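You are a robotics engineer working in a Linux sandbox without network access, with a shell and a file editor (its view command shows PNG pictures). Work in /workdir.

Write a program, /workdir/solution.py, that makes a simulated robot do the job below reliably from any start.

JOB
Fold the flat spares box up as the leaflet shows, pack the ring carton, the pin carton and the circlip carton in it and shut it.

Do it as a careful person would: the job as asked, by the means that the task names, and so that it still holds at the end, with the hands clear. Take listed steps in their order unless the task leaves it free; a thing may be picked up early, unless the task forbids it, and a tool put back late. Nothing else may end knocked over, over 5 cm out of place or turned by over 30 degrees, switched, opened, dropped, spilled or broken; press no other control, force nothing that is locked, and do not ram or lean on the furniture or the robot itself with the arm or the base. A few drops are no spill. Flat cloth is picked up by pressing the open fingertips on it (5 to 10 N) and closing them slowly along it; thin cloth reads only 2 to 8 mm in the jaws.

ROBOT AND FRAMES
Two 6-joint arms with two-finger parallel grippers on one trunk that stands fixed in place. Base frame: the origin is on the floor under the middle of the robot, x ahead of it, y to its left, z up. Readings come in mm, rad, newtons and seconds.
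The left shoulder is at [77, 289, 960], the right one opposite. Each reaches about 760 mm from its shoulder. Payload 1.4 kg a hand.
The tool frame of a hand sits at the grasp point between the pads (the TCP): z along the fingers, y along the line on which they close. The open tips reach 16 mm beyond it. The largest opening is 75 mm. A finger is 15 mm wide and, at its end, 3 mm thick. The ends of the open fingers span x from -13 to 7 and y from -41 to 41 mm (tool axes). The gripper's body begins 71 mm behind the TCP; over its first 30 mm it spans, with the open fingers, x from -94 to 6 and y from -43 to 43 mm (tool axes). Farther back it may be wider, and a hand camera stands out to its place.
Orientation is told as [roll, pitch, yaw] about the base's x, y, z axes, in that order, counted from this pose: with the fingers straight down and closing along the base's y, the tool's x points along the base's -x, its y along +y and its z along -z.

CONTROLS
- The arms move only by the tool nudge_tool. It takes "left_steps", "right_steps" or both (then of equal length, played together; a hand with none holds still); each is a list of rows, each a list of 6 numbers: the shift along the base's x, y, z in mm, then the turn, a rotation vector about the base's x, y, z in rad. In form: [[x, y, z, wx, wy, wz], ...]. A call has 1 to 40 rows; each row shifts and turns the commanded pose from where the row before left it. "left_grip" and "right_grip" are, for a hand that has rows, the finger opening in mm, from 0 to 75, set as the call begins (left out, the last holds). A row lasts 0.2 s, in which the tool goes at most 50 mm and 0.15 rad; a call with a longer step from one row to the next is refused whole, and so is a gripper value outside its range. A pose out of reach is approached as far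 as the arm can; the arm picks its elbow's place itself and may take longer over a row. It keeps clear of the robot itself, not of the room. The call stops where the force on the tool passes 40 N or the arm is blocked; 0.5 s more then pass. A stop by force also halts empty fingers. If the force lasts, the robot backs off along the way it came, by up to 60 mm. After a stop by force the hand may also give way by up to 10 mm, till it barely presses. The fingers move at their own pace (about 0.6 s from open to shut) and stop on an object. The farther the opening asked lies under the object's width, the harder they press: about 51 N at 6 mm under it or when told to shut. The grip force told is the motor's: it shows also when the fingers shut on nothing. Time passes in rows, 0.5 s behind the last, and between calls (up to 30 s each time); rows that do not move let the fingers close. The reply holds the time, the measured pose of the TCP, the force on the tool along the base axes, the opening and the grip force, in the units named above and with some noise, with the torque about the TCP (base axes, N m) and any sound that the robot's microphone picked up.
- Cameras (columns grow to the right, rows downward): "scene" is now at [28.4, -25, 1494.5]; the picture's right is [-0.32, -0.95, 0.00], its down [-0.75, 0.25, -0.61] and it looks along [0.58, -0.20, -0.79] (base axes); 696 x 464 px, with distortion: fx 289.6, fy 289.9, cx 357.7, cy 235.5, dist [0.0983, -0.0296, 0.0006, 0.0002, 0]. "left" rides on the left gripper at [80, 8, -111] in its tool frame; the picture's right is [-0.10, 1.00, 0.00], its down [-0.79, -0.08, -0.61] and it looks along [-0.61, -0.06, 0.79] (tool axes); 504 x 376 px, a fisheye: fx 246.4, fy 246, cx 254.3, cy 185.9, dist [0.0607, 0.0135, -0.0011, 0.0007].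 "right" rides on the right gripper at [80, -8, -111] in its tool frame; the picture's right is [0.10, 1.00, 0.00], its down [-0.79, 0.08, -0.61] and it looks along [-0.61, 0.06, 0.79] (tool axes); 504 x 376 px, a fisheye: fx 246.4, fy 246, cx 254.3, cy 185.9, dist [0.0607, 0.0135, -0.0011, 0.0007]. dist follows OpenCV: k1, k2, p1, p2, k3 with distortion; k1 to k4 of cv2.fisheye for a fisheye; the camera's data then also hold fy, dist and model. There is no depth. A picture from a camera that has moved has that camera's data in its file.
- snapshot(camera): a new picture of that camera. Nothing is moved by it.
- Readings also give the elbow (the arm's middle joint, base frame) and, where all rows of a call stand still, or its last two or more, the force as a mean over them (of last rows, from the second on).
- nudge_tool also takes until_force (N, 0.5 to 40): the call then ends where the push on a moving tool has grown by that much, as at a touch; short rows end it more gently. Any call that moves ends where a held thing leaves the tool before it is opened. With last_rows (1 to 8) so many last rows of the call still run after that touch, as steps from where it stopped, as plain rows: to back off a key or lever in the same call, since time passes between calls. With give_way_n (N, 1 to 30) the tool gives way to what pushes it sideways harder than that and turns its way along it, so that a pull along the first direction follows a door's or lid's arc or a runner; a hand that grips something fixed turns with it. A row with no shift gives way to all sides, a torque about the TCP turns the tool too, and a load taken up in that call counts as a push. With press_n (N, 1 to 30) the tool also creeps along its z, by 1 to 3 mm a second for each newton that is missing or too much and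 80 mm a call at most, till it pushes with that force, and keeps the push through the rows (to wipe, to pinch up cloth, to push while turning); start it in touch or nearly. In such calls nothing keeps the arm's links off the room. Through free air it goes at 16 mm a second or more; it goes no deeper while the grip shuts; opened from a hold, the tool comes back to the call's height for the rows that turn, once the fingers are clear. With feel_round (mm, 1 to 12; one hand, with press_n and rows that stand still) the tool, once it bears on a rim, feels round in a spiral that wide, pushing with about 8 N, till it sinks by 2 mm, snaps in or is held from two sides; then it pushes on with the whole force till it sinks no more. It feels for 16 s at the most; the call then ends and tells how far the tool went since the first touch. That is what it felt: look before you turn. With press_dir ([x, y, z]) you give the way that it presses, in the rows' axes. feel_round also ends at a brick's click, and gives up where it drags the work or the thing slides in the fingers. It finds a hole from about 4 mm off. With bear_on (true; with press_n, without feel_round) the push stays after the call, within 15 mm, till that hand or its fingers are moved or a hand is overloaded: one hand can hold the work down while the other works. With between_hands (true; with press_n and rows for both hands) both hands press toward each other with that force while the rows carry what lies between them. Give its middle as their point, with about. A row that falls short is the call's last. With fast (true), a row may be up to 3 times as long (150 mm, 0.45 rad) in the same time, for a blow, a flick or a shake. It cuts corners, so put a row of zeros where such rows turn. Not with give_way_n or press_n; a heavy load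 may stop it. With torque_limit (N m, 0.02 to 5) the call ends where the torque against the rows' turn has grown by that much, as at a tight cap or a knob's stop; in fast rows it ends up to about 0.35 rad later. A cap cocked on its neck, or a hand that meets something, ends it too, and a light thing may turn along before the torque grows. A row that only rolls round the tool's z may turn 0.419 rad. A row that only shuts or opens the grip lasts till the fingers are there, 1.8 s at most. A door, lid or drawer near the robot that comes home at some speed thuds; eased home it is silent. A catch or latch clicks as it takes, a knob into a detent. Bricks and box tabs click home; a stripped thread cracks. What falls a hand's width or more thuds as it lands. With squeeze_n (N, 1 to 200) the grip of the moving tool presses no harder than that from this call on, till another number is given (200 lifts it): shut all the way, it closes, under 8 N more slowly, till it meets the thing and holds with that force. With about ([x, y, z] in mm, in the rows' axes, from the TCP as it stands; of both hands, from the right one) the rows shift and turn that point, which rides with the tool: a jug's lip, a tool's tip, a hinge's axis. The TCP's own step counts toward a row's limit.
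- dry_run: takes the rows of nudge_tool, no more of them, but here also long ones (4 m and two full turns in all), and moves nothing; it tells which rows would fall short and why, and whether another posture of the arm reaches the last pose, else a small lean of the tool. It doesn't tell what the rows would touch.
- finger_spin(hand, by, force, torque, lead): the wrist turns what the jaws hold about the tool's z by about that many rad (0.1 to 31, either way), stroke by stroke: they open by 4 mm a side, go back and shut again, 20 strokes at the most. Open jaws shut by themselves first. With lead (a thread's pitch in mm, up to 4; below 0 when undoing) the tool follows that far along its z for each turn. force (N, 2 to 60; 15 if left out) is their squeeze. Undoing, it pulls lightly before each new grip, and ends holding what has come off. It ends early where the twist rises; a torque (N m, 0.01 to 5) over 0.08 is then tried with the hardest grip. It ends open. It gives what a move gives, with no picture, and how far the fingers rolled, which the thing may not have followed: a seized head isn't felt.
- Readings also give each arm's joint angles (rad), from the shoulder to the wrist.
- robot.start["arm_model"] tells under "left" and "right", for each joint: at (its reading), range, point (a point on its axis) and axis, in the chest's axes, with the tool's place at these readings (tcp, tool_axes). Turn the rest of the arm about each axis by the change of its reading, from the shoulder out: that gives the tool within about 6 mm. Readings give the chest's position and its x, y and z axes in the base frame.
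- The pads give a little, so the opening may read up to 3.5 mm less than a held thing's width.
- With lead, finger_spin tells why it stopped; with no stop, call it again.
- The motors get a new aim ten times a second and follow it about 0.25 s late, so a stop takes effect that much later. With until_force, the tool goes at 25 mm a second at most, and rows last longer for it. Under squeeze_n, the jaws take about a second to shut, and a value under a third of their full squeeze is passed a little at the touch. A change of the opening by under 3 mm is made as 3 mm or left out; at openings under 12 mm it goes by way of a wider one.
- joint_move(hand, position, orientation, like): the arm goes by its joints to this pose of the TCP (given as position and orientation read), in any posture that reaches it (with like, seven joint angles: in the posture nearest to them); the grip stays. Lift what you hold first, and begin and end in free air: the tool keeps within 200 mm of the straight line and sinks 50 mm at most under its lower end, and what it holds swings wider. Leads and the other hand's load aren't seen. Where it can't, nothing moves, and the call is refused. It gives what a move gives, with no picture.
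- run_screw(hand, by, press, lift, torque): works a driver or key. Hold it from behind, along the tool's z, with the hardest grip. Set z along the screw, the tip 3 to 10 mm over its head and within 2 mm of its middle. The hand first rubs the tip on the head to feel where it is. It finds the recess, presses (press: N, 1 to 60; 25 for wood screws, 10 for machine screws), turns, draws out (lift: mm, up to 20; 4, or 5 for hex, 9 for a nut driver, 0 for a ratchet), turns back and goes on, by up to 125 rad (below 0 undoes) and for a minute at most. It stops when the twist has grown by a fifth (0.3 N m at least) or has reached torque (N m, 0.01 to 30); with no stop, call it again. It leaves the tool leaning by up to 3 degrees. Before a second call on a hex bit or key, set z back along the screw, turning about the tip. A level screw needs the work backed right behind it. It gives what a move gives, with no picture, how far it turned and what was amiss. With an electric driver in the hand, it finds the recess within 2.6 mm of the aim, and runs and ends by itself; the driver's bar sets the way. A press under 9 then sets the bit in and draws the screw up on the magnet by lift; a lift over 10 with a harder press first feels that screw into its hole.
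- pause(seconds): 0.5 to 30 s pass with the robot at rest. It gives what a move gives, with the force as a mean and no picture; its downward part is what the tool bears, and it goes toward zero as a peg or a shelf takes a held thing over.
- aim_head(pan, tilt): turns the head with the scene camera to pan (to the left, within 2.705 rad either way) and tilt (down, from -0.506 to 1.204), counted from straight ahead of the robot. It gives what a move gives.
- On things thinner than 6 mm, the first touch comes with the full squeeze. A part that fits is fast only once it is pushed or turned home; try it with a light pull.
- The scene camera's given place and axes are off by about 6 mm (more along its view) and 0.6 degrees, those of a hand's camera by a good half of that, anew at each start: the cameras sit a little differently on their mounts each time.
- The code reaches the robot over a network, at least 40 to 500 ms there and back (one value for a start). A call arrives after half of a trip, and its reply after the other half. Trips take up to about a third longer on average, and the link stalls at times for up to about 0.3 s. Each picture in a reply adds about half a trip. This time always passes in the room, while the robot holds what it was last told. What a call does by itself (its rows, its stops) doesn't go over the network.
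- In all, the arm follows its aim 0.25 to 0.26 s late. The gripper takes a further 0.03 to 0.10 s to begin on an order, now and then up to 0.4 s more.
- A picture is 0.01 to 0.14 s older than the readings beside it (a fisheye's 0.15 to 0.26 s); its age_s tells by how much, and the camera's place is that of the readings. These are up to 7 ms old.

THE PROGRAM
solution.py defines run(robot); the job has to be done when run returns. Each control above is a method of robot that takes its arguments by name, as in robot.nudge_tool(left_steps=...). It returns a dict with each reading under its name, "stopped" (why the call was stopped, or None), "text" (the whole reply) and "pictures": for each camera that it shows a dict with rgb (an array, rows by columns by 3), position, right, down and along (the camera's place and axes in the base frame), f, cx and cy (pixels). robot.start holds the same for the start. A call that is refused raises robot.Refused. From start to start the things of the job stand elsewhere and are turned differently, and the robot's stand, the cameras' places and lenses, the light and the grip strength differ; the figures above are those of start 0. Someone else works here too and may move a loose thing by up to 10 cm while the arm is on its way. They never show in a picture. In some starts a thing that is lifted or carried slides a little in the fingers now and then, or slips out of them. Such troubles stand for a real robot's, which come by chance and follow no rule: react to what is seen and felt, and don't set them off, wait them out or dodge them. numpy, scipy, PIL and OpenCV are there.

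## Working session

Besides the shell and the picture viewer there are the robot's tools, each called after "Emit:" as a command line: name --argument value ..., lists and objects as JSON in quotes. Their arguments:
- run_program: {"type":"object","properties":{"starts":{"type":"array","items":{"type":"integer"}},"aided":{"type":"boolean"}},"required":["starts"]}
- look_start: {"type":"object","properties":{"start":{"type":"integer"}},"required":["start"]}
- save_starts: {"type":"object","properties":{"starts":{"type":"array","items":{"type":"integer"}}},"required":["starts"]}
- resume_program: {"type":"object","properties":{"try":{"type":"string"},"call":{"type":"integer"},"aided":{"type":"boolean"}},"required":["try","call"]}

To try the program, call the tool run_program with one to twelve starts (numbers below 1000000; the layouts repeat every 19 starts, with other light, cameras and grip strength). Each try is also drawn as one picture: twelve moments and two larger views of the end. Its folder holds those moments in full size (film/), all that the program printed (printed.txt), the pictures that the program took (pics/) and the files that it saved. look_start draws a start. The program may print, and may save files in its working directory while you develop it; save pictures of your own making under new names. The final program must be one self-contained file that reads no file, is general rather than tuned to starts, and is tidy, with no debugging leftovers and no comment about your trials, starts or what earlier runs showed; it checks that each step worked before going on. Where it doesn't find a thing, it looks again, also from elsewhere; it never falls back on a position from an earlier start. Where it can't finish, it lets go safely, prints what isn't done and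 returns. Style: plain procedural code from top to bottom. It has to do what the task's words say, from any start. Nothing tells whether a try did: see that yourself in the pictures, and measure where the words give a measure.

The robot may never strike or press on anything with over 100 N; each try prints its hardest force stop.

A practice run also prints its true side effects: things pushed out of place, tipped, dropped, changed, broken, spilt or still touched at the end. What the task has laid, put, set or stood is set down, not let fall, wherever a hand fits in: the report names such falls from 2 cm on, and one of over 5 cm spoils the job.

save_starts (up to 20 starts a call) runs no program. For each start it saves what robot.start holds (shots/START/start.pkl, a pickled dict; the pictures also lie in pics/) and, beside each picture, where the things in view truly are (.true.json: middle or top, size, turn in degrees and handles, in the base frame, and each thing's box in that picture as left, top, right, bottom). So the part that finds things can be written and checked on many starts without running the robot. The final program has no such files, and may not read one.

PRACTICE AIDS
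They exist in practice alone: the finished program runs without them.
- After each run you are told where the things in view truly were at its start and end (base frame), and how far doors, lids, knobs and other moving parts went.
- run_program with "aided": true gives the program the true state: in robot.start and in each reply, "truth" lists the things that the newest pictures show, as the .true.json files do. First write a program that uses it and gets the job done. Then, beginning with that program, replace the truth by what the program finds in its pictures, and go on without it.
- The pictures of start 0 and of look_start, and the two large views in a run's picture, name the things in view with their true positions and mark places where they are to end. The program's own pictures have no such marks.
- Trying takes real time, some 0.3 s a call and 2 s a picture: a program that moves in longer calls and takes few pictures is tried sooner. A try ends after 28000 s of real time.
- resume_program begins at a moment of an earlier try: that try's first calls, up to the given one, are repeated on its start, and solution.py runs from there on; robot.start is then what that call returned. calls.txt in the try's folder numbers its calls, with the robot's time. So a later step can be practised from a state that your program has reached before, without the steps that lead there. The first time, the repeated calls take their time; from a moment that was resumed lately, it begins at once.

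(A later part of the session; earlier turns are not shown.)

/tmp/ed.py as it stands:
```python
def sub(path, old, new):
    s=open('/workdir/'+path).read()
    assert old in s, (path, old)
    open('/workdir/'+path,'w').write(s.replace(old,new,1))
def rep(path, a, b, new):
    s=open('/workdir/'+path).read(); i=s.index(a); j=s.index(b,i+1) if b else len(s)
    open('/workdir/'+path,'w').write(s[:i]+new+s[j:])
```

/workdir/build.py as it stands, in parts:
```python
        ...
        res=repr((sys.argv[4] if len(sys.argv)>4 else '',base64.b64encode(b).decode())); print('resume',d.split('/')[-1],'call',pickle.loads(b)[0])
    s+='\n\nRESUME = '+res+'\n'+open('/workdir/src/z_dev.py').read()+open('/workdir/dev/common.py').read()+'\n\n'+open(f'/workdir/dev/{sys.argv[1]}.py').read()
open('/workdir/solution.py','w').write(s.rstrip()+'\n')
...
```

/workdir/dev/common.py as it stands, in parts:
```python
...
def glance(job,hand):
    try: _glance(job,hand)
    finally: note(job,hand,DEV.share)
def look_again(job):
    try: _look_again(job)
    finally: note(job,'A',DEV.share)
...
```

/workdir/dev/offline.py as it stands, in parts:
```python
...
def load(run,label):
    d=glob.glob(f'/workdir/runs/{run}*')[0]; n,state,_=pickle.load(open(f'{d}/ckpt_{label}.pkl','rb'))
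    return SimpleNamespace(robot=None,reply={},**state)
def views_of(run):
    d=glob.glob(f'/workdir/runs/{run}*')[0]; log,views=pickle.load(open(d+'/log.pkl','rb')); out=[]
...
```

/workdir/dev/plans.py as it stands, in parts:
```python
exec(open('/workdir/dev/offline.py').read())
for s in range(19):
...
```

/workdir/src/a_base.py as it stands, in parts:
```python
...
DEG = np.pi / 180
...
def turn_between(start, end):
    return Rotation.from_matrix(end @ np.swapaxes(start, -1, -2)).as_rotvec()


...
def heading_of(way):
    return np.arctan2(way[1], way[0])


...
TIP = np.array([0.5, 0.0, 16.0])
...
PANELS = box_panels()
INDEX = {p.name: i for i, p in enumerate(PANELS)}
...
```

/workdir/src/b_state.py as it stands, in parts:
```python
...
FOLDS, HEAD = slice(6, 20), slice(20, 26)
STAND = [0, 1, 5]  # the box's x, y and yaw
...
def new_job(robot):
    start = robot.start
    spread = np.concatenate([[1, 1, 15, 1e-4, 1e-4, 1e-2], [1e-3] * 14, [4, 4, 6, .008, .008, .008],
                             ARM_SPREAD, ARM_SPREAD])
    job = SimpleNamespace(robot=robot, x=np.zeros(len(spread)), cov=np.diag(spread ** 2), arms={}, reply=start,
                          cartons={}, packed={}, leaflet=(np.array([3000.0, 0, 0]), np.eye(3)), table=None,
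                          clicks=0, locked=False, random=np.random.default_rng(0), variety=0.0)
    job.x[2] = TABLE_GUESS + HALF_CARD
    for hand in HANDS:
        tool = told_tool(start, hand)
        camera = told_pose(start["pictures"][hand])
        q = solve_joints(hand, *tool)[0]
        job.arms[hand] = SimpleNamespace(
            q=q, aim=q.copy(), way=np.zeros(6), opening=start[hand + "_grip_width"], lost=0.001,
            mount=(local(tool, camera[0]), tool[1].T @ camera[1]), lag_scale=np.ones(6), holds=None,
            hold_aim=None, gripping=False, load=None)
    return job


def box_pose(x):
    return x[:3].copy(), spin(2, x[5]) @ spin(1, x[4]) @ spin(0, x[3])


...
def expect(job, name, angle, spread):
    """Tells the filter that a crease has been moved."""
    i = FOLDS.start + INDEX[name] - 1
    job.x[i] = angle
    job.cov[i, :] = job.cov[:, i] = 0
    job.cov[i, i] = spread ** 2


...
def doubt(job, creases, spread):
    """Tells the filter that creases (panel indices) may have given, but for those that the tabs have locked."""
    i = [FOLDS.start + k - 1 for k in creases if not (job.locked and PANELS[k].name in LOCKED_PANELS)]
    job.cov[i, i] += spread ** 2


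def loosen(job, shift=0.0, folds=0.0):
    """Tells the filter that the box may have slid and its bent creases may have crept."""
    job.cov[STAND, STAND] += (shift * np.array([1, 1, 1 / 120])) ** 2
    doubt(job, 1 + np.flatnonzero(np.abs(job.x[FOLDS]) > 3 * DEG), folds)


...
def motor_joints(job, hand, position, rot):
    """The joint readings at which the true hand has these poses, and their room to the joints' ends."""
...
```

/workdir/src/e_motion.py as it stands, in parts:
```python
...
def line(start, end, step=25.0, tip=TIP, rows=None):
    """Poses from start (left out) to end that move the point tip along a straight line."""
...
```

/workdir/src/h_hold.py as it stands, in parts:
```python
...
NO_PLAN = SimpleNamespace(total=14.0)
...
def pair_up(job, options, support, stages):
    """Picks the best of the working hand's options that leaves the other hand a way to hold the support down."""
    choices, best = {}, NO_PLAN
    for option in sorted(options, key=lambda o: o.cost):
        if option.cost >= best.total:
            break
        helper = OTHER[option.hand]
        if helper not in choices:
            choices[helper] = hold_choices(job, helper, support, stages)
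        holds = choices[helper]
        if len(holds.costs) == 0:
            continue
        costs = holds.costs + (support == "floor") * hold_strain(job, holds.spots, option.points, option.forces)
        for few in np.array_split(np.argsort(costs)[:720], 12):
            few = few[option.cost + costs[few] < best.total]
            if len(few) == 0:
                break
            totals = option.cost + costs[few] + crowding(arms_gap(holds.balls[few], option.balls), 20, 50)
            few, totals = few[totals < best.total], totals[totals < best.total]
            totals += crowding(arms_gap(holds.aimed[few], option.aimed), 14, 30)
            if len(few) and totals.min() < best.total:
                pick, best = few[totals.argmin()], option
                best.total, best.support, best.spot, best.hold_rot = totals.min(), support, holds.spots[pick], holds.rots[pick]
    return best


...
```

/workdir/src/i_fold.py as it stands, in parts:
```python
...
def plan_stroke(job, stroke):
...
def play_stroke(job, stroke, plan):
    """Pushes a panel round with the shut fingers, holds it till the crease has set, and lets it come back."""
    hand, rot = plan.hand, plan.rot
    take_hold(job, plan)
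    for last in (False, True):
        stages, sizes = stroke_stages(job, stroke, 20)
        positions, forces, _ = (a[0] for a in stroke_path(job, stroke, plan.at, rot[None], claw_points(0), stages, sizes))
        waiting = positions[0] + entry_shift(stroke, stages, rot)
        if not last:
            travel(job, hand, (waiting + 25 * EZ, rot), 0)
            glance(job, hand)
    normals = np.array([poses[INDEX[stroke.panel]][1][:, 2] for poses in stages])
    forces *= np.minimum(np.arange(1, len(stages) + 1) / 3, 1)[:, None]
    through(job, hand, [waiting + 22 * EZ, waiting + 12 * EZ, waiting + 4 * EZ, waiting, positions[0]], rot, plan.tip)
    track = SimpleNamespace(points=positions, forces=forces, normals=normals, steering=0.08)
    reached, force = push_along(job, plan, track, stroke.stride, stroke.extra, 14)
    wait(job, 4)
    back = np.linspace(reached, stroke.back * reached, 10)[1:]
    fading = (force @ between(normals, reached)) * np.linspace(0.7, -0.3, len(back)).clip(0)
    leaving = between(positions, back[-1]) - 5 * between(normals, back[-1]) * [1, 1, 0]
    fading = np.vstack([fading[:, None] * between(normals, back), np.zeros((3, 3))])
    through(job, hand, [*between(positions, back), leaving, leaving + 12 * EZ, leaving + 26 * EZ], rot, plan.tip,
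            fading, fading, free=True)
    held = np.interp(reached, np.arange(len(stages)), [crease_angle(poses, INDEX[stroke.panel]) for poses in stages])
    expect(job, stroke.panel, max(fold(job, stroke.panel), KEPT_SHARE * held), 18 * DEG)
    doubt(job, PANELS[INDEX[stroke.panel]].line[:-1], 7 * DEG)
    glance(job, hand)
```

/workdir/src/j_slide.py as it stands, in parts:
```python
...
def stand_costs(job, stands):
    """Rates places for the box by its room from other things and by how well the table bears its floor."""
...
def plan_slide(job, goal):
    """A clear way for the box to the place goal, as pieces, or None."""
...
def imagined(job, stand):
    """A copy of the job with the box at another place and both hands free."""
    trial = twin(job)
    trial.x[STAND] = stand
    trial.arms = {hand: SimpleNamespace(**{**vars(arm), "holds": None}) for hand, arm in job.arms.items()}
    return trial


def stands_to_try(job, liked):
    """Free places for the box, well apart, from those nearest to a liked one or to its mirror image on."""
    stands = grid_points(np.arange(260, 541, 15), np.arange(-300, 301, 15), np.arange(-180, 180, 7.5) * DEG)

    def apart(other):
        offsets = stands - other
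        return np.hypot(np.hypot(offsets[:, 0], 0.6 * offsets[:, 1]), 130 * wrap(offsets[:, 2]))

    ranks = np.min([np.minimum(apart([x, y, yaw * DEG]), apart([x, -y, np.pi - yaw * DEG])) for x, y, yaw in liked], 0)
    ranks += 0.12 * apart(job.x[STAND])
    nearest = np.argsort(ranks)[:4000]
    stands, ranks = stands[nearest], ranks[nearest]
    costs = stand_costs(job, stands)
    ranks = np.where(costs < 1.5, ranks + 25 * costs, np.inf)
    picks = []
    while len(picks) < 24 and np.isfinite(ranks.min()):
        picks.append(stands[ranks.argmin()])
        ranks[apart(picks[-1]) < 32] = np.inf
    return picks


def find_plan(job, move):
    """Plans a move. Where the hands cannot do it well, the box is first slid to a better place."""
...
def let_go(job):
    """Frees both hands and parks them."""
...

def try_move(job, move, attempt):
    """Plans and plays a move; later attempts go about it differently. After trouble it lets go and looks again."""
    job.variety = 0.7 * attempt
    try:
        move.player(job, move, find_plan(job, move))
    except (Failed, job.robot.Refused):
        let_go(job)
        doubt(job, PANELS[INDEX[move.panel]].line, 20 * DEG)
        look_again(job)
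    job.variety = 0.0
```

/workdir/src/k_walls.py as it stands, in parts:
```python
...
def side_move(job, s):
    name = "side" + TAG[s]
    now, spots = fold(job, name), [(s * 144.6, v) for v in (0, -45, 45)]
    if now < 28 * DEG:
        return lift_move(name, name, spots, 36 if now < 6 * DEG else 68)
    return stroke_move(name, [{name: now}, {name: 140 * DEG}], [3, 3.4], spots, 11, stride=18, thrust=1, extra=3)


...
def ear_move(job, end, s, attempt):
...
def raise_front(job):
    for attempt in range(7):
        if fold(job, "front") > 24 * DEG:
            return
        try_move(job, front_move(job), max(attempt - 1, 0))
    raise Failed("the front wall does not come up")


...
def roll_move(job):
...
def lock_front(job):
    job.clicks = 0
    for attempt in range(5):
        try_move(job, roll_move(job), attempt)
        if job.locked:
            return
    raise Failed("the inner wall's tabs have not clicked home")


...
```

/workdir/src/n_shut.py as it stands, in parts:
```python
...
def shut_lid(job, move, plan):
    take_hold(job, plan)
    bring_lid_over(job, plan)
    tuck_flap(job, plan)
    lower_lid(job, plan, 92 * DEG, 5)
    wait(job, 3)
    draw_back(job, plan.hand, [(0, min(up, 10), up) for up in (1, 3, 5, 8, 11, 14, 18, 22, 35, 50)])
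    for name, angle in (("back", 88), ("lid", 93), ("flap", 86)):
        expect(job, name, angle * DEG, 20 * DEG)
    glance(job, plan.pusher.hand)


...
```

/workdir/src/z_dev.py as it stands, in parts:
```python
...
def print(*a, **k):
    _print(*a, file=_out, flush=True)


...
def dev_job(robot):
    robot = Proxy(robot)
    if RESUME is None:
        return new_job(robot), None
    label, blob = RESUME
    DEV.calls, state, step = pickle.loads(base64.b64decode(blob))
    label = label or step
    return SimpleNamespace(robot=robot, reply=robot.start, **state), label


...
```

```bash
cd /workdir && cat src/c_vision.py; tail -12 runs/074_start0/out.txt | cut -c1-220
```

```text
# ---------------------------------------------------------------- seeing the box

SHELF = grid_points(np.linspace(20, 165, 4), np.linspace(-420, 420, 9), [860, 900])


def take_picture(job, name):
    return job.robot.snapshot(camera=name)["pictures"][name]


def colour_maps(picture):
    """Warmth (log of red over blue) and log brightness."""
    rgb = cv2.GaussianBlur(picture["rgb"].astype(np.float32), (0, 0), 0.7) + 6
    return np.log(rgb[..., 0] / rgb[..., 2]), np.log(rgb.mean(2))


def sample(image, pixels, beyond=np.nan):
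    pixels = np.asarray(pixels, np.float32)
    flat = pixels.reshape(-1, pixels.shape[-2], 2) if pixels.ndim > 2 else pixels[None]
    if flat.size == 0:
        return np.zeros(pixels.shape[:-1], np.float32)
    values = cv2.remap(image, flat, None, cv2.INTER_LINEAR, borderMode=cv2.BORDER_CONSTANT, borderValue=beyond)
    return values.reshape(pixels.shape[:-1] + image.shape[2:])


def robot_mask(job, name, picture, camera):
    """1 where the robot may hide the scene, or the lens gives no picture."""
    mask = np.zeros(picture["rgb"].shape[:2], np.uint8)
    shapes = [SHELF] if name == "scene" else []
    for hand in HANDS:
        parts = arm_shapes(job, hand)
        shapes += parts[:3] if hand == name else parts
    for points in shapes:
        points = points[unit(local(camera, points))[:, 2] > (0.3 if name == "scene" else 0.05)]
        if len(points) > 2:
            cv2.fillConvexPoly(mask, cv2.convexHull(project(picture, camera, points).round().astype(np.int32)), 1)
    if name != "scene":
        rows, columns = np.indices(mask.shape)
        mask[np.hypot(columns - picture["cx"], rows - picture["cy"]) > 1.13 * picture["f"]] = 1
    size = 5 if name == "scene" else 9
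    return cv2.dilate(mask, np.ones((size, size), np.uint8)).astype(np.float32)


def new_view(job, name, picture):
    camera, slope = camera_state(job, name, picture)
    warmth, light = colour_maps(picture)
    return SimpleNamespace(name=name, picture=picture, camera=camera, slope=slope, state=job.x.copy(), warmth=warmth,
                           light=light, mask=robot_mask(job, name, picture, camera), card=0.45, fit=None)


def shifted_camera(camera, change):
    return camera[0] + change[:3], turn(change[3:]) @ camera[1]


def view_camera(job, view):
    """The camera's pose for a view, by all that is known now."""
    return shifted_camera(view.camera, view.slope @ (job.x - view.state))


def visible_edges(view, camera, poses):
    """Where the panels' edges lie in the picture, and whether card or background lies beyond them."""
    panel, crease = EDGES.panel, EDGES.crease
    rots = np.array([p[1] for p in poses])[panel]
    points = np.array([p[0] for p in poses])[panel] + np.einsum("nij,nj->ni", rots, EDGES.at)
    outward = np.einsum("nij,nj->ni", rots, EDGES.normal)
    along = np.cross(rots[..., 2], outward)
    ray = unit(points - camera[0])
    facing = -(ray * rots[..., 2]).sum(1)
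    across = unit(np.cross(along, ray))
    across *= np.sign((across * outward).sum(1))[:, None]
    points = points + HALF_CARD * np.where(crease[:, None], across, rots[..., 2] * np.sign(facing)[:, None])
    pixels = project(view.picture, camera, points)
    gradient = np.stack([project(view.picture, camera, points + e) - pixels for e in np.eye(3)], -1)
    normal = unit(np.einsum("nij,nj->ni", gradient, along)[:, ::-1] * [1, -1])
    scale = np.einsum("ni,nij,nj->n", normal, gradient, across)
    normal *= np.sign(scale)[:, None]
    scale = np.maximum(np.abs(scale), 0.05)
    rows = np.arange(len(panel))
    depths = ray_depths(poses, camera[0], points - across * 1.0, 1.0)
    depths[panel, rows] = np.inf
    distance = np.linalg.norm(points - camera[0], axis=1)
    seen = depths.min(0) > 1 - 5 / distance
    depths = ray_depths(poses, camera[0], points + across * (1.5 + 2.5 / scale)[:, None])
    depths[panel, rows] = np.inf
    backed = np.isfinite(depths.min(0))
    seen &= ~(backed & (crease | (depths.min(0) < 1 + 7 / distance)))
    seen &= (sample(view.mask, pixels, 1.0) < 0.5) & (local(camera, points)[:, 2] > 20)
    seen &= np.abs(facing) * scale * 35 > 3
    return SimpleNamespace(panel=panel[seen], points=points[seen], pixels=pixels[seen], normal=normal[seen],
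                           scale=scale[seen], backed=backed[seen],
                           gradient=np.einsum("ni,nij->nj", normal, gradient)[seen])


def card_warmth(view, edges):
    inside = sample(view.warmth, edges.pixels - 5 * edges.normal)
    inside = inside[np.isfinite(inside)]
    return float(np.clip(np.percentile(inside, 75), 0.22, 0.75)) if len(inside) > 10 else 0.45


def edge_strength(view, edges, reach):
    """How much each place along the edges' normals looks like the edge of card."""
    offsets = np.arange(-reach - 2.5, reach + 2.6, 0.5)
    pixels = edges.pixels[:, None] + edges.normal[:, None] * offsets[:, None]
    warmth, light = sample(view.warmth, pixels), sample(view.light, pixels)
    free = sample(view.mask, pixels, 1.0) < 0.5
    cooler = warmth[:, 3:-7] - warmth[:, 7:-3]
    darker = light[:, 3:-7] - light[:, 7:-3]
    on_card = warmth[:, :-10] > view.card - 0.2
    off_card = warmth[:, 10:] < view.card - 0.17
    silhouette = (np.maximum(cooler, 0) + 0.6 * np.abs(darker)) * np.where(off_card, 1.0, 0.3)
    inner = np.maximum(darker, -0.7 * darker) * np.where(off_card, 0.3, 1.0)
    strength = np.where(edges.backed[:, None], inner, silhouette) * (on_card & free[:, :-10] & free[:, 10:])
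    return offsets[5:-5], np.nan_to_num(strength)


def strongest(offsets, strength, spread, least):
    """For each profile the offset of the best peak near its middle, and whether there is one."""
    padded = np.pad(strength, ((0, 0), (2, 2)))
    peaks = (strength >= padded[:, 1:-3]) & (strength >= padded[:, 3:-1]) & (strength > least)
    score = peaks * np.minimum(strength, 0.35) * np.exp(-0.5 * (offsets / spread[:, None]) ** 2)
    best = score.argmax(1)
    rows = np.arange(len(best))
    near = np.stack([padded[rows, best + k] for k in range(5)], 1)
    near = np.maximum(near - 0.5 * near[:, 2:3], 1e-9)
    return offsets[best] + 0.5 * (near @ np.arange(-2, 3)) / near.sum(1), score[rows, best] > 0.1 * least


def edge_slopes(edges, camera, poses):
    """Pixels by which each edge moves outward for a unit change of box pose, creases and camera pose."""
    g = edges.gradient
    origin, rot = poses[0]
    yaw = unit(rot[:, 0] * [1, 1, 0])
    axes = np.array([yaw, np.cross(EZ, yaw), EZ])
    pivots = np.array([place(pose, p.point) for pose, p in zip(poses[1:], PANELS[1:])])
    creases = np.array([pose[1] @ p.axis for pose, p in zip(poses[1:], PANELS[1:])])
    folds = np.einsum("nkj,nj->nk", np.cross(creases, edges.points[:, None] - pivots), g) * MOVED_BY[edges.panel]
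    return np.hstack([g, np.cross(edges.points - origin, g) @ axes.T, folds,
                      -g, -np.cross(edges.points - camera[0], g)])


def fit_box(job, view):
    """Fits the box's edges to one picture, and corrects the filter if enough of them are found."""
    slope = np.vstack([np.eye(len(job.x))[:20], view.slope])
    jitter = [0.3] * 3 + [0.0005 if view.name == "scene" else 0.0012] * 3
    prior = slope @ job.cov @ slope.T + np.diag(np.r_[[1e-12] * 20, np.square(jitter)])
    weight = np.linalg.inv(prior)
    change, posterior, shown, sought, count = np.zeros(26), prior, 0, 0, 0
    for shrink in (1.0, 0.7, 0.5, 0.3, 0.18, 0.1, 0.05, 0.0, 0.0):
        state = job.x[:20] + change[:20]
        camera = shifted_camera(view_camera(job, view), change[20:])
        poses = panel_poses(box_pose(state), state[FOLDS])
        edges = visible_edges(view, camera, poses)
        if len(edges.panel) < 8:
            break
        view.card = card_warmth(view, edges)
        slopes = edge_slopes(edges, camera, poses)
        noise = np.hypot(0.45, 0.5 * edges.scale)
        leeway = np.sqrt(np.maximum(np.einsum("ni,ij,nj->n", slopes, shrink ** 2 * prior + posterior * (shrink < 1),
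                                             slopes), 0))
        spread = np.minimum(np.hypot(leeway, 1.5 * noise), 22)
        found, ok = strongest(*edge_strength(view, edges, np.ceil(2.2 * spread.max())), spread, 0.05)
        step = np.zeros(26)
        for width in (1.5, 1.0, 0.6, 0.4):
            miss = found - slopes @ step
            tolerance = np.hypot(width * np.minimum(leeway, 22), 1.3 * noise)
            trust = ok * np.where(edges.backed, 0.5, 1.0) / (1 + (miss / tolerance) ** 2) ** 2
            trust = trust / (2.0 * np.hypot(noise, 0.25 * shrink * leeway)) ** 2
            posterior = np.linalg.inv(weight + slopes.T @ (slopes * trust[:, None]))
            step = posterior @ (slopes.T @ (trust * found) - weight @ change)
        change = change + step
        good = ok & (np.abs(found - slopes @ step) < 2.5 * noise)
        count, shown, sought = good.sum(), good[~edges.backed].sum(), (~edges.backed).sum()
    view.fit = SimpleNamespace(count=count, shown=shown, sought=sought)
    if count >= 25 and shown > 0.5 * sought:
        absorb(job, slope, prior, change, posterior)


def fit_share(views):
    """The share of the box's outline that fitted views show, which is low too if they show little of it."""
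    return sum(view.fit.shown for view in views) / max(sum(view.fit.sought for view in views), 25)


def edge_support(job, view):
    """By how much the edges that a view shows where they are expected outweigh those it does not."""
    edges = visible_edges(view, view_camera(job, view), present_panels(job))
    shown = edge_strength(view, edges, 1.5)[1].max(1, initial=0)
    return np.where(edges.backed, 0.6, 1) * np.clip(2 * edges.scale, 0.4, 1) @ (np.minimum(shown / 0.12, 1) - 0.55)


def fit_views(job, views):
    """Fits the box to several views. Returns the support that its edges then have."""
    for view in views:
        fit_box(job, view)
    return sum(edge_support(job, view) for view in views)


def read_creases(job, views):
    """Fits the box to several views, trying each crease that is in doubt from all its angles."""
    spreads = crease_spreads(job)
    for k in np.flatnonzero(spreads > 9 * DEG):
        name, found = PANELS[k + 1].name, []
        for angle in (fold(job, name), *np.arange(-12, 121, 12) * DEG):
            trial = twin(job)
            expect(trial, name, angle, 7 * DEG)
            support = fit_views(trial, views)
            surprise = 3 * np.log1p(((fold(trial, name) - fold(job, name)) / spreads[k]) ** 2 / 2)
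            found.append((support - surprise, fold(trial, name), crease_spreads(trial)[k]))
        _, angle, spread = max(found)
        expect(job, name, angle, 5 * DEG if spread < 5 * DEG else spreads[k])
    fit_views(job, views)


def finger_outline(opening):
    """Points on the fingers' outline as their own camera sees it, with the edges' directions and outsides."""
    rows = []
    for side in (1, -1):
        for z in np.arange(13.0, -10, -2):
            back, front = (np.interp(-z, -FINGER[:, 0], FINGER[:, k]) for k in (1, 2))
            thick = 3 + 0.05 * (16 - z) + 0.003 * (16 - z) ** 2
            rows.append([back, side * opening / 2, z, 0.8, 0, 1, 0, -side, 0])
            rows.append([front, side * (opening / 2 + thick), z, -0.08, -side * 0.15, 1, 0, side, 0])
        for y in (1.0, 1.4, 1.8):
            rows.append([6, side * (opening / 2 + y), 16, 0, 1, 0, 0, 0, 1])
    rows = np.array(rows)
    return rows[:, :3], rows[:, 3:6], rows[:, 6:]


def fit_fingers(job, hand, picture):
    """Finds how the hand's camera sits on its mount from where it sees the open fingers."""
    points, along, away = finger_outline(job.arms[hand].opening)
    light = np.exp(colour_maps(picture)[1])
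    slope = np.eye(len(job.x))[ARM[hand]][-6:]
    prior = slope @ job.cov @ slope.T
    weight = np.linalg.inv(prior)
    change = np.zeros(6)
    for spread in (7.0, 5.0, 3.0, 2.0, 1.5, 1.5):
        camera = shifted_camera(camera_mount(job, hand), change)
        pixels = project(picture, camera, points)
        gradient = np.stack([project(picture, camera, points + e) - pixels for e in np.eye(3)], -1)
        normal = unit(np.einsum("nij,nj->ni", gradient, along)[:, ::-1] * [1, -1])
        normal *= np.sign(np.einsum("ni,nij,nj->n", normal, gradient, away))[:, None]
        g = np.einsum("ni,nij->nj", normal, gradient)
        offsets = np.arange(-2.5 * spread - 1, 2.5 * spread + 1.1, 0.5)
        profile = sample(light, pixels[:, None] + normal[:, None] * offsets[:, None])
        rise = (profile[:, 4:] - profile[:, :-4]) / 150 * (profile[:, :-4] < 120)
        found, ok = strongest(offsets[2:-2], np.nan_to_num(rise), np.full(len(points), spread), 0.1)
        slopes = np.hstack([-g, -np.cross(points - camera[0], g)])
        step = np.zeros(6)
        for tolerance in (spread, spread / 2):
            trust = ok / (1 + ((found - slopes @ step) / tolerance) ** 2) ** 2 / 0.8 ** 2
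            posterior = np.linalg.inv(weight + slopes.T @ (slopes * trust[:, None]))
            step = posterior @ (slopes.T @ (trust * found) - weight @ change)
        change = change + step
    share = (ok & (np.abs(found) < 1.2)).mean()
    if share > 0.7:
        absorb(job, slope, prior, change, posterior)
    return share > 0.7


 579 l 55/68 box 449 58 y-1 (-5 +4 +0)
       pushed 100% 1.4 N  bk 90 lid 52
       pushed 100% 1.8 N  lid 65
 594 r 88/96 box 449 58 y-1 (-5 +5 +1)
       pushed 95% 4.9 N  lid 69 flp 111
       pushed 34% 5.0 N  bk 86 lid 72
       pushed 100% 5.6 N  lid 85 flp 99
       pushed 91% 5.0 N  lid 95 flp 85
 617 !! the box does not look as it should 
 617 r 80/113 70/154 78/111 box 448 67 y0 (-4 -4 -0)
 625 A 164/168 box 448 67 y0 (-4 +3 +0) w- 88/78
--- end at call 625, clock 1449
```

```bash
cd /workdir && cat > /tmp/e.py <<'E'
exec(open('/workdir/dev/ed.py').read())
sub('src/k_walls.py','{name: 140 * DEG}], [3, 3.4], spots, 11, stride=18, thrust=1, extra=3)','{name: 134 * DEG}], [3, 3.4], spots, 11, stride=18, thrust=1, extra=2.2)')
sub('src/i_fold.py','''    doubt(job, PANELS[INDEX[stroke.panel]].line[:-1], 7 * DEG)
''','''    doubt(job, PANELS[INDEX[stroke.panel]].line[:-1], 7 * DEG)
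    doubt(job, [k for k, panel in enumerate(PANELS) if panel.parent == INDEX[stroke.panel]], 10 * DEG)
''')
sub('src/n_shut.py','''        expect(job, name, angle * DEG, 20 * DEG)
    glance(job, plan.pusher.hand)''','''        expect(job, name, angle * DEG, 20 * DEG)
    loosen(job, 6)
    glance(job, plan.pusher.hand)''')
sub('src/j_slide.py','''    """Free places for the box, well apart, from those nearest to a liked one or to its mirror image on."""
''','''    """Free places for the box, well apart, from those nearest to a liked one on.

    For a box whose lid lies to the right, the mirror images of the liked places count too.
    """
    if np.cos(job.x[5]) < 0:
        liked = liked + [(x, -y, 180 - yaw) for x, y, yaw in liked]
''')
sub('src/j_slide.py','''np.min([np.minimum(apart([x, y, yaw * DEG]), apart([x, -y, np.pi - yaw * DEG])) for x, y, yaw in liked], 0)
    ranks += 0.12 * apart(job.x[STAND])''','''np.min([apart([x, y, yaw * DEG]) for x, y, yaw in liked], 0) + 0.12 * apart(job.x[STAND])''')
rep('src/j_slide.py','def try_move',None,'''def try_move(job, move, attempt):
    """Plans and plays a move; later attempts go about it differently. After trouble it lets go and looks again."""
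    job.variety, before = 0.5 * attempt, job.x[FOLDS].copy()
    job.tried = job.tried if attempt else []
    try:
        job.tried = job.tried + [find_plan(job, move)]
        move.player(job, move, job.tried[-1])
    except (Failed, job.robot.Refused):
        let_go(job)
        doubt(job, PANELS[INDEX[move.panel]].line, 20 * DEG)
        look_again(job)
    if (job.x[FOLDS] - before).max() > 8 * DEG:
        job.tried = []
    job.variety = 0.0


''')
sub('src/b_state.py','variety=0.0)','variety=0.0, tried=[])')
sub('src/h_hold.py','''    choices, best = {}, NO_PLAN
''','''    choices, best = {}, NO_PLAN
    for option in options:
        for failed in job.tried:
            alike = np.linalg.norm(turn_between(failed.rot, option.rot)) < 0.3
            option.cost += (failed.hand == option.hand) * (0.4 * np.array_equal(failed.at, option.at) + 0.4 * alike)
''')
sub('src/k_walls.py','''    for attempt in range(5):
        try_move(job, roll_move(job), attempt)
''','''    for attempt in range(5):
        raise_front(job)
        try_move(job, roll_move(job), attempt)
''')
sub('src/z_dev.py',"    return SimpleNamespace(robot=robot, reply=robot.start, **state), label","    state.setdefault('tried', [])\n    return SimpleNamespace(robot=robot, reply=robot.start, **state), label")
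sub('dev/offline.py',"    return SimpleNamespace(robot=None,reply={},**state)\ndef views_of","    state.setdefault('tried',[])\n    return SimpleNamespace(robot=None,reply={},**state)\ndef views_of")
E
python3 /tmp/e.py; ./build.py all; cat > /tmp/pk.py <<'E'
exec(open('/workdir/dev/offline.py').read())
import time
job=load('074_start5','158'); print(job.x[STAND]/[1,1,DEG],(job.x[FOLDS]/DEG).round(), {k:v[0].round() for k,v in job.cartons.items()}, job.leaflet[0], heading_of(job.leaflet[1][:,0])/DEG)
m=ear_move(job,'back',-1,0)
print(plan_stroke(job,m).total)
for st in stands_to_try(job,m.liked)[:14]:
    t=time.time(); p=plan_stroke(imagined(job,st),m); print((st/[1,1,DEG]).round(),'%.1f'%stand_costs(job,st[None])[0],'%.1f'%p.total,'%.0fs'%(time.time()-t),plan_slide(job,st) is not None)
E
python3 /tmp/pk.py
```

```text
[377.1  73.9  40.2] [76. 70.  0. 82. 75.  0.  0.  0.  0.  0.  0. -0.  0.  0.] {'ring': array([ 560., -100.,  747.]), 'pin': array([620.,  47., 748.]), 'circlip': array([ 430., -173.,  747.])} [408.3 321.1 738.4] 55.73594729444473
14.0
[365.  30.  15.] 0.5 8.5 1s True
[365.  45.  30.] 0.1 14.0 1s True
[395.  60.  38.] 0.3 8.9 1s True
[335.  60.  22.] 0.2 14.0 0s True
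[350.  90.  38.] 0.0 14.0 0s True
[380. 105.  45.] 0.2 11.0 1s True
[365.  45.  45.] 0.2 14.0 1s True
[335.  30.  38.] 0.1 14.0 0s True
[395.  45.  52.] 0.3 4.6 1s True
[350.  90.  52.] 0.0 14.0 0s True
[410. 120.  52.] 0.6 3.9 1s True
[350. -15. -38.] 0.8 1.7 1s False
[ 425. -150.    7.] 1.0 2.8 1s False
```

```bash
cd /workdir && cat > /tmp/pk.py <<'E'
exec(open('/workdir/dev/offline.py').read())
import time
job=load('074_start5','158')
m=ear_move(job,'back',-1,0)
_pair=pair_up
def pair_up(job,options,support,stages):
    B=box_pose(job.x)[1]
    for o in sorted(options,key=lambda o:o.cost)[:5]:
        q=motor_joints(job,o.hand,o.points[2]-o.rot@TIP,o.rot)[0]
        print('    ',o.hand,'%.1f'%o.cost,'z',(o.rot[:,2]*100).round(),'x',(o.rot[:,0]*100).round(),q.round(2).tolist(), 'pair %.1f'%_pair(job,[o],support,stages).total)
    return _pair(job,options,support,stages)
print(plan_stroke(job,m).total)
for st in ([365,30,15],[395,60,38],[410,120,52]):
    print(st); plan_stroke(imagined(job,np.array(st)*[1,1,DEG]),m)
E
python3 /tmp/pk.py
```

```text
     right 4.4 z [-48.  50. -72.] x [-16. -86. -49.] [0.85, 0.92, 1.32, 0.89, 0.75, 0.58] pair 14.0
     right 4.5 z [-42.  20. -88.] x [  2. -97. -23.] [0.95, 1.12, 0.86, 1.32, 0.47, 0.62] pair 14.0
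     left 5.4 z [-42.  20. -88.] x [-2. 97. 23.] [-0.76, 0.85, 1.49, 1.31, -0.19, -0.8] pair 14.0
     left 7.8 z [-40. -33. -86.] x [-19.  94. -27.] [-0.55, 0.55, 1.92, 0.9, -0.55, -0.96] pair 14.0
     left 8.0 z [-52.  -2. -86.] x [-32. -92.  21.] [-0.45, 0.71, 1.77, 1.18, -0.28, 1.54] pair 14.0
14.0
[365, 30, 15]
     right 6.5 z [-47.  20. -86.] x [ 14. -94. -30.] [0.93, 1.18, 0.73, 1.43, 0.52, 0.8] pair 14.0
     left 6.7 z [-34.   3. -94.] x [-17.  98.   9.] [-0.71, 0.69, 1.67, 1.09, -0.24, -0.73] pair 14.0
     left 6.7 z [-34.   3. -94.] x [-31. -95.   8.] [-0.51, 0.57, 1.9, 1.02, -0.18, 1.69] pair 8.5
     left 7.1 z [-36. -30. -88.] x [-20.  95. -23.] [-0.57, 0.56, 1.88, 0.9, -0.5, -0.91] pair 14.0
     right 7.3 z [-47.  20. -86.] x [-82.  24.  51.] [0.79, 1.19, 0.88, 1.36, 0.49, -1.14] pair 14.0
[395, 60, 38]
     right 3.1 z [-29.  43. -86.] x [ -9. -90. -42.] [0.88, 0.82, 1.4, 0.81, 0.51, 0.52] pair 14.0
     right 3.7 z [-21.  11. -97.] x [  2. -99. -12.] [0.99, 1.05, 0.95, 1.23, 0.24, 0.52] pair 14.0
     left 4.5 z [-21.  11. -97.] x [-2. 99. 12.] [-0.79, 0.68, 1.67, 1.05, -0.11, -0.79] pair 14.0
     left 4.8 z [-41.  22. -88.] x [-47. -88.   0.] [-0.57, 0.78, 1.56, 1.31, -0.08, 1.61] pair 14.0
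     right 6.2 z [-59.  31. -74.] x [ 66. -35. -67.] [0.84, 1.0, 1.11, 1.31, 0.7, 1.79] pair 14.0
[410, 120, 52]
     right 2.7 z [-17.  29. -94.] x [ 22. -92. -32.] [1.0, 0.95, 1.12, 0.97, 0.3, 0.7] pair 14.0
     right 3.1 z [-38.  34. -86.] x [-34. -91. -21.] [0.89, 1.2, 0.7, 1.27, 0.53, 0.27] pair 14.0
     left 3.2 z [   0.    0. -100.] x [-28.  96.   0.] [-0.71, 0.44, 2.01, 0.72, -0.04, -0.61] pair 14.0
     right 3.5 z [ -1.  69. -72.] x [ 18. -71. -68.] [0.95, 0.62, 1.91, 0.02, 0.42, 0.56] pair 4.0
     left 4.0 z [-23.   6. -97.] x [24. 97. -0.] [-0.69, 0.58, 1.83, 0.99, -0.15, -1.16] pair 14.0
```

View /workdir/shots/5/pics/000_scene.png

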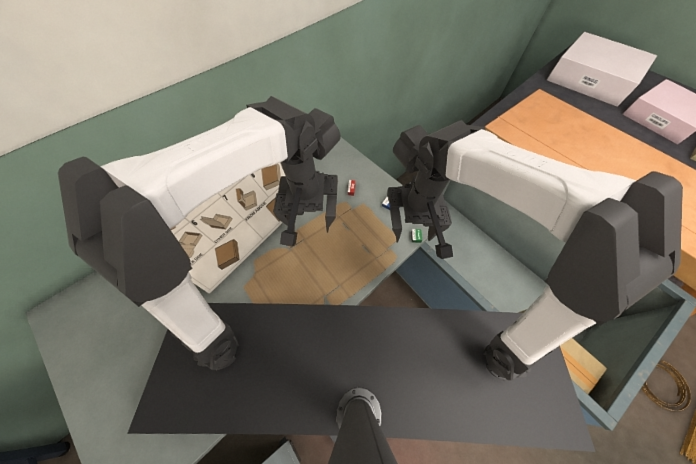

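```bash
cd /workdir && ./build.py all
```

```text
(no output)
```

Emit:
run_program --starts '[1,2,3,4,5,7,9,10,12,13,14,17]' --aided true

```text
start 1: the program ran to its end; ended at 231 s after 122 calls; force stops 0; side effects: kit box is still touched; picture: runs/076_start1/film.png
truly, at the start (base frame, mm): flat spares box middle [490.0, 120.0, 741.0], turned 4.0 degrees; ring carton middle [612.0, -178.0, 749.0], turned -52.0 degrees; flat spares box inside top [490.0, 122.0, 743.0], turned 4.0 degrees; pin carton middle [485.0, -88.0, 750.0], turned 15.0 degrees; circlip carton middle [445.0, -173.0, 749.0], turned -140.0 degrees; flat spares box left side middle [370.0, 112.0, 741.0], turned to 0.0 degrees (shut 90.0, open 0.0); flat spares box left back ear middle [364.0, 207.0, 741.0], turned to 0.0 degrees (shut 90.0, open 0.0); flat spares box left front ear middle [376.0, 15.0, 741.0], turned to -0.0 degrees (shut 90.0, open 0.0); flat spares box inner wall middle [500.0, -30.0, 741.0], turned to -0.0 degrees (shut 90.0, open 0.0); flat spares box wall top middle [498.0, -3.0, 741.0], turned to -0.0 degrees (shut 90.0, open 0.0); flat spares box front wall middle [497.0, 25.0, 741.0], turned to -0.0 degrees (shut 90.0, open 0.0); flat spares box left lid wing middle [368.0, 302.0, 741.0], turned to 0.0 degrees (shut 90.0, open 0.0); flat spares box back wall middle [484.0, 216.0, 741.0], turned to -0.0 degrees (shut 90.0, open 0.0); flat spares box lid middle [478.0, 306.0, 741.0], turned to 0.0 degrees (shut 90.0, open 0.0); flat spares box right front ear middle [617.0, 31.0, 741.0], turned to -0.0 degrees (shut 90.0, open 0.0); flat spares box right side middle [611.0, 128.0, 741.0], turned to 0.0 degrees (shut 90.0, open 0.0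)
truly, at the end (base frame, mm): flat spares box middle [491.0, 118.0, 741.0], turned 3.0 degrees; ring carton middle [612.0, -178.0, 749.0], turned -52.0 degrees; flat spares box inside top [490.0, 120.0, 743.0], turned 3.0 degrees; pin carton middle [485.0, -88.0, 750.0], turned 15.0 degrees; flat spares box left side middle [370.0, 113.0, 742.0], turned to 0.0 degrees (shut 90.0, open 0.0); flat spares box left back ear middle [366.0, 208.0, 742.0], turned to 0.0 degrees (shut 90.0, open 0.0); flat spares box left front ear middle [375.0, 15.0, 742.0], turned to 0.0 degrees (shut 90.0, open 0.0); flat spares box front wall middle [495.0, 22.0, 742.0], turned to 0.0 degrees (shut 90.0, open 0.0); flat spares box back wall middle [486.0, 214.0, 741.0], turned to 0.0 degrees (shut 90.0, open 0.0); flat spares box wall top middle [496.0, -5.0, 742.0], turned to -0.0 degrees (shut 90.0, open 0.0); flat spares box inner wall middle [497.0, -32.0, 742.0], turned to -0.0 degrees (shut 90.0, open 0.0); flat spares box left lid wing middle [372.0, 302.0, 741.0], turned to 0.0 degrees (shut 90.0, open 0.0); flat spares box right side middle [611.0, 124.0, 742.0], turned to 0.0 degrees (shut 90.0, open 0.0); flat spares box lid middle [482.0, 304.0, 742.0], turned to -0.0 degrees (shut 90.0, open 0.0); flat spares box right front ear middle [615.0, 26.0, 742.0], turned to 0.0 degrees (shut 90.0, open 0.0); flat spares box right back ear middle [607.0, 219.0, 742.0], turned to 0.0 degrees (shut 90.0, open 0.0)
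truly, parts that move: flat spares box left side turns from 90 (shut) to 0 (open) degrees: 0 at the start, 0 to 13 on the way, 0 at the end; flat spares box left back ear turns from 90 (shut) to 0 (open) degrees: 0 at the start, 0 to 0 on the way, 0 at the end; flat spares box left front ear turns from 90 (shut) to 0 (open) degrees: -0 at the start, -0 to -0 on the way, 0 at the end; flat spares box inner wall turns from 90 (shut) to 0 (open) degrees: -0 at the start, -0 to -0 on the way, -0 at the end; flat spares box wall top turns from 90 (shut) to 0 (open) degrees: -0 at the start, -0 to -0 on the way, -0 at the end; flat spares box front wall turns from 90 (shut) to 0 (open) degrees: -0 at the start, -0 to -0 on the way, 0 at the end; flat spares box left lid wing turns from 90 (shut) to 0 (open) degrees: 0 at the start, 0 to 0 on the way, 0 at the end; flat spares box back wall turns from 90 (shut) to 0 (open) degrees: -0 at the start, -0 to -0 on the way, 0 at the end

start 2: the program ran to its end; ended at 213 s after 109 calls; force stops 0; side effects: kit box is still touched; picture: runs/076_start2/film.png
truly, at the start (base frame, mm): flat spares box middle [437.0, 122.0, 741.0], turned 14.0 degrees; ring carton middle [409.0, -154.0, 749.0], turned -121.0 degrees; flat spares box inside top [437.0, 124.0, 743.0], turned 14.0 degrees; pin carton middle [487.0, -105.0, 750.0], turned 123.0 degrees; circlip carton middle [289.0, -77.0, 749.0], turned 168.0 degrees; flat spares box left back ear middle [297.0, 184.0, 741.0], turned to 0.0 degrees (shut 90.0, open 0.0); flat spares box back wall middle [413.0, 215.0, 741.0], turned to -0.0 degrees (shut 90.0, open 0.0); flat spares box left side middle [320.0, 92.0, 741.0], turned to 0.0 degrees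 (shut 90.0, open 0.0); flat spares box left lid wing middle [283.0, 278.0, 741.0], turned to 0.0 degrees (shut 90.0, open 0.0); flat spares box lid middle [391.0, 302.0, 741.0], turned to -0.0 degrees (shut 90.0, open 0.0); flat spares box left front ear middle [344.0, -2.0, 741.0], turned to -0.0 degrees (shut 90.0, open 0.0); flat spares box front wall middle [461.0, 29.0, 741.0], turned to -0.0 degrees (shut 90.0, open 0.0); flat spares box inner wall middle [474.0, -23.0, 741.0], turned to -0.0 degrees (shut 90.0, open 0.0); flat spares box right back ear middle [530.0, 244.0, 741.0], turned to 0.0 degrees (shut 90.0, open 0.0); flat spares box wall top middle [468.0, 3.0, 741.0], turned to -0.0 degrees (shut 90.0, open 0.0); flat spares box right side middle [554.0, 152.0, 741.0], turned to 0.0 degrees (shut 90.0, open 0.0)
truly, at the end (base frame, mm): flat spares box middle [437.0, 121.0, 741.0], turned 15.0 degrees; ring carton middle [409.0, -154.0, 749.0], turned -121.0 degrees; flat spares box inside top [436.0, 123.0, 743.0], turned 15.0 degrees; pin carton middle [487.0, -105.0, 750.0], turned 123.0 degrees; circlip carton middle [289.0, -77.0, 749.0], turned 168.0 degrees; flat spares box back wall middle [413.0, 214.0, 741.0], turned to 0.0 degrees (shut 90.0, open 0.0); flat spares box left front ear middle [344.0, -3.0, 742.0], turned to 0.0 degrees (shut 90.0, open 0.0); flat spares box left side middle [320.0, 91.0, 742.0], turned to 0.0 degrees (shut 90.0, open 0.0); flat spares box right side middle [553.0, 151.0, 742.0], turned to 0.0 degrees (shut 90.0, open 0.0); flat spares box front wall middle [461.0, 28.0, 742.0], turned to 0.0 degrees (shut 90.0, open 0.0); flat spares box right back ear middle [529.0, 243.0, 742.0], turned to 0.0 degrees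 (shut 90.0, open 0.0); flat spares box left back ear middle [296.0, 183.0, 742.0], turned to 0.0 degrees (shut 90.0, open 0.0); flat spares box wall top middle [467.0, 2.0, 742.0], turned to -0.0 degrees (shut 90.0, open 0.0); flat spares box lid middle [390.0, 301.0, 742.0], turned to -0.0 degrees (shut 90.0, open 0.0); flat spares box inner wall middle [474.0, -24.0, 742.0], turned to -0.0 degrees (shut 90.0, open 0.0); flat spares box right front ear middle [578.0, 57.0, 742.0], turned to 0.0 degrees (shut 90.0, open 0.0)
truly, parts that move: flat spares box left back ear turns from 90 (shut) to 0 (open) degrees: 0 at the start, 0 to 0 on the way, 0 at the end; flat spares box back wall turns from 90 (shut) to 0 (open) degrees: -0 at the start, -0 to -0 on the way, 0 at the end; flat spares box left side turns from 90 (shut) to 0 (open) degrees: 0 at the start, 0 to 14.6 on the way, 0 at the end; flat spares box left lid wing turns from 90 (shut) to 0 (open) degrees: 0 at the start, 0 to 0 on the way, 0 at the end; flat spares box lid turns from 90 (shut) to 0 (open) degrees: -0 at the start, -0 to -0 on the way, -0 at the end; flat spares box left front ear turns from 90 (shut) to 0 (open) degrees: -0 at the start, -0 to -0 on the way, 0 at the end; flat spares box front wall turns from 90 (shut) to 0 (open) degrees: -0 at the start, -0 to -0 on the way, 0 at the end; flat spares box inner wall turns from 90 (shut) to 0 (open) degrees: -0 at the start, -0 to -0 on the way, -0 at the end

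start 3: the program ran to its end; ended at 1440 s after 683 calls; force stops 0; side effects: none; picture: runs/076_start3/film.png
truly, at the start (base frame, mm): flat spares box middle [465.0, 247.0, 741.0], turned -160.0 degrees; ring carton middle [431.0, -119.0, 749.0], turned -96.0 degrees; flat spares box inside top [466.0, 245.0, 743.0], turned -160.0 degrees; pin carton middle [531.0, -169.0, 750.0], turned 56.0 degrees; circlip carton middle [362.0, -14.0, 749.0], turned 164.0 degrees; flat spares box right side middle [352.0, 205.0, 741.0], turned to 0.0 degrees (shut 90.0, open 0.0); flat spares box right back ear middle [385.0, 116.0, 741.0], turned to 0.0 degrees (shut 90.0, open 0.0); flat spares box right front ear middle [318.0, 297.0, 741.0], turned to -0.0 degrees (shut 90.0, open 0.0); flat spares box right lid wing middle [427.0, 31.0, 741.0], turned to 0.0 degrees (shut 90.0, open 0.0); flat spares box back wall middle [498.0, 157.0, 741.0], turned to -0.0 degrees (shut 90.0, open 0.0); flat spares box front wall middle [432.0, 337.0, 741.0], turned to -0.0 degrees (shut 90.0, open 0.0); flat spares box wall top middle [422.0, 363.0, 741.0], turned to -0.0 degrees (shut 90.0, open 0.0); flat spares box lid middle [530.0, 72.0, 741.0], turned to 0.0 degrees (shut 90.0, open 0.0); flat spares box inner wall middle [413.0, 388.0, 741.0], turned to 0.0 degrees (shut 90.0, open 0.0); flat spares box left side middle [578.0, 289.0, 741.0], turned to 0.0 degrees (shut 90.0, open 0.0); flat spares box lid flap middle [560.0, -8.0, 741.0], turned to 0.0 degrees (shut 90.0, open 0.0)
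truly, at the end (base frame, mm): flat spares box inside top [428.0, 58.0, 743.0], turned -1.0 degrees; flat spares box left back ear middle [359.0, 126.0, 766.0], turned to 89.7 degrees (shut 90.0, open 0.0); flat spares box back wall middle [429.0, 129.0, 766.0], turned to 87.5 degrees (shut 90.0, open 0.0); flat spares box left lid wing middle [335.0, 63.0, 768.0], turned to 88.5 degrees (shut 90.0, open 0.0); flat spares box lid middle [428.0, 64.0, 786.0], turned to 95.3 degrees (shut 90.0, open 0.0); flat spares box left side middle [331.0, 58.0, 766.0], turned to 89.7 degrees (shut 90.0, open 0.0)
truly, parts that move: flat spares box right side turns from 90 (shut) to 0 (open) degrees: 0 at the start, 0 to 133.3 on the way, 89.7 at the end; flat spares box right back ear turns from 90 (shut) to 0 (open) degrees: 0 at the start, -0.2 to 156.9 on the way, 92.5 at the end; flat spares box right front ear turns from 90 (shut) to 0 (open) degrees: -0 at the start, -0.2 to 130.9 on the way, 89.6 at the end; flat spares box right lid wing turns from 90 (shut) to 0 (open) degrees: 0 at the start, 0 to 155.9 on the way, 89 at the end; flat spares box back wall turns from 90 (shut) to 0 (open) degrees: -0 at the start, -0.9 to 90.6 on the way, 87.5 at the end; flat spares box front wall turns from 90 (shut) to 0 (open) degrees: -0 at the start, -0 to 93 on the way, 89.5 at the end; flat spares box wall top turns from 90 (shut) to 0 (open) degrees: -0 at the start, -0.9 to 97.2 on the way, 80.3 at the end; flat spares box lid turns from 90 (shut) to 0 (open) degrees: 0 at the start, -0.1 to 95.3 on the way, 95.3 at the end

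start 4: the program ran to its end; ended at 1343 s after 691 calls; force stops 1, the hardest at 40 N; side effects: none; picture: runs/076_start4/film.png
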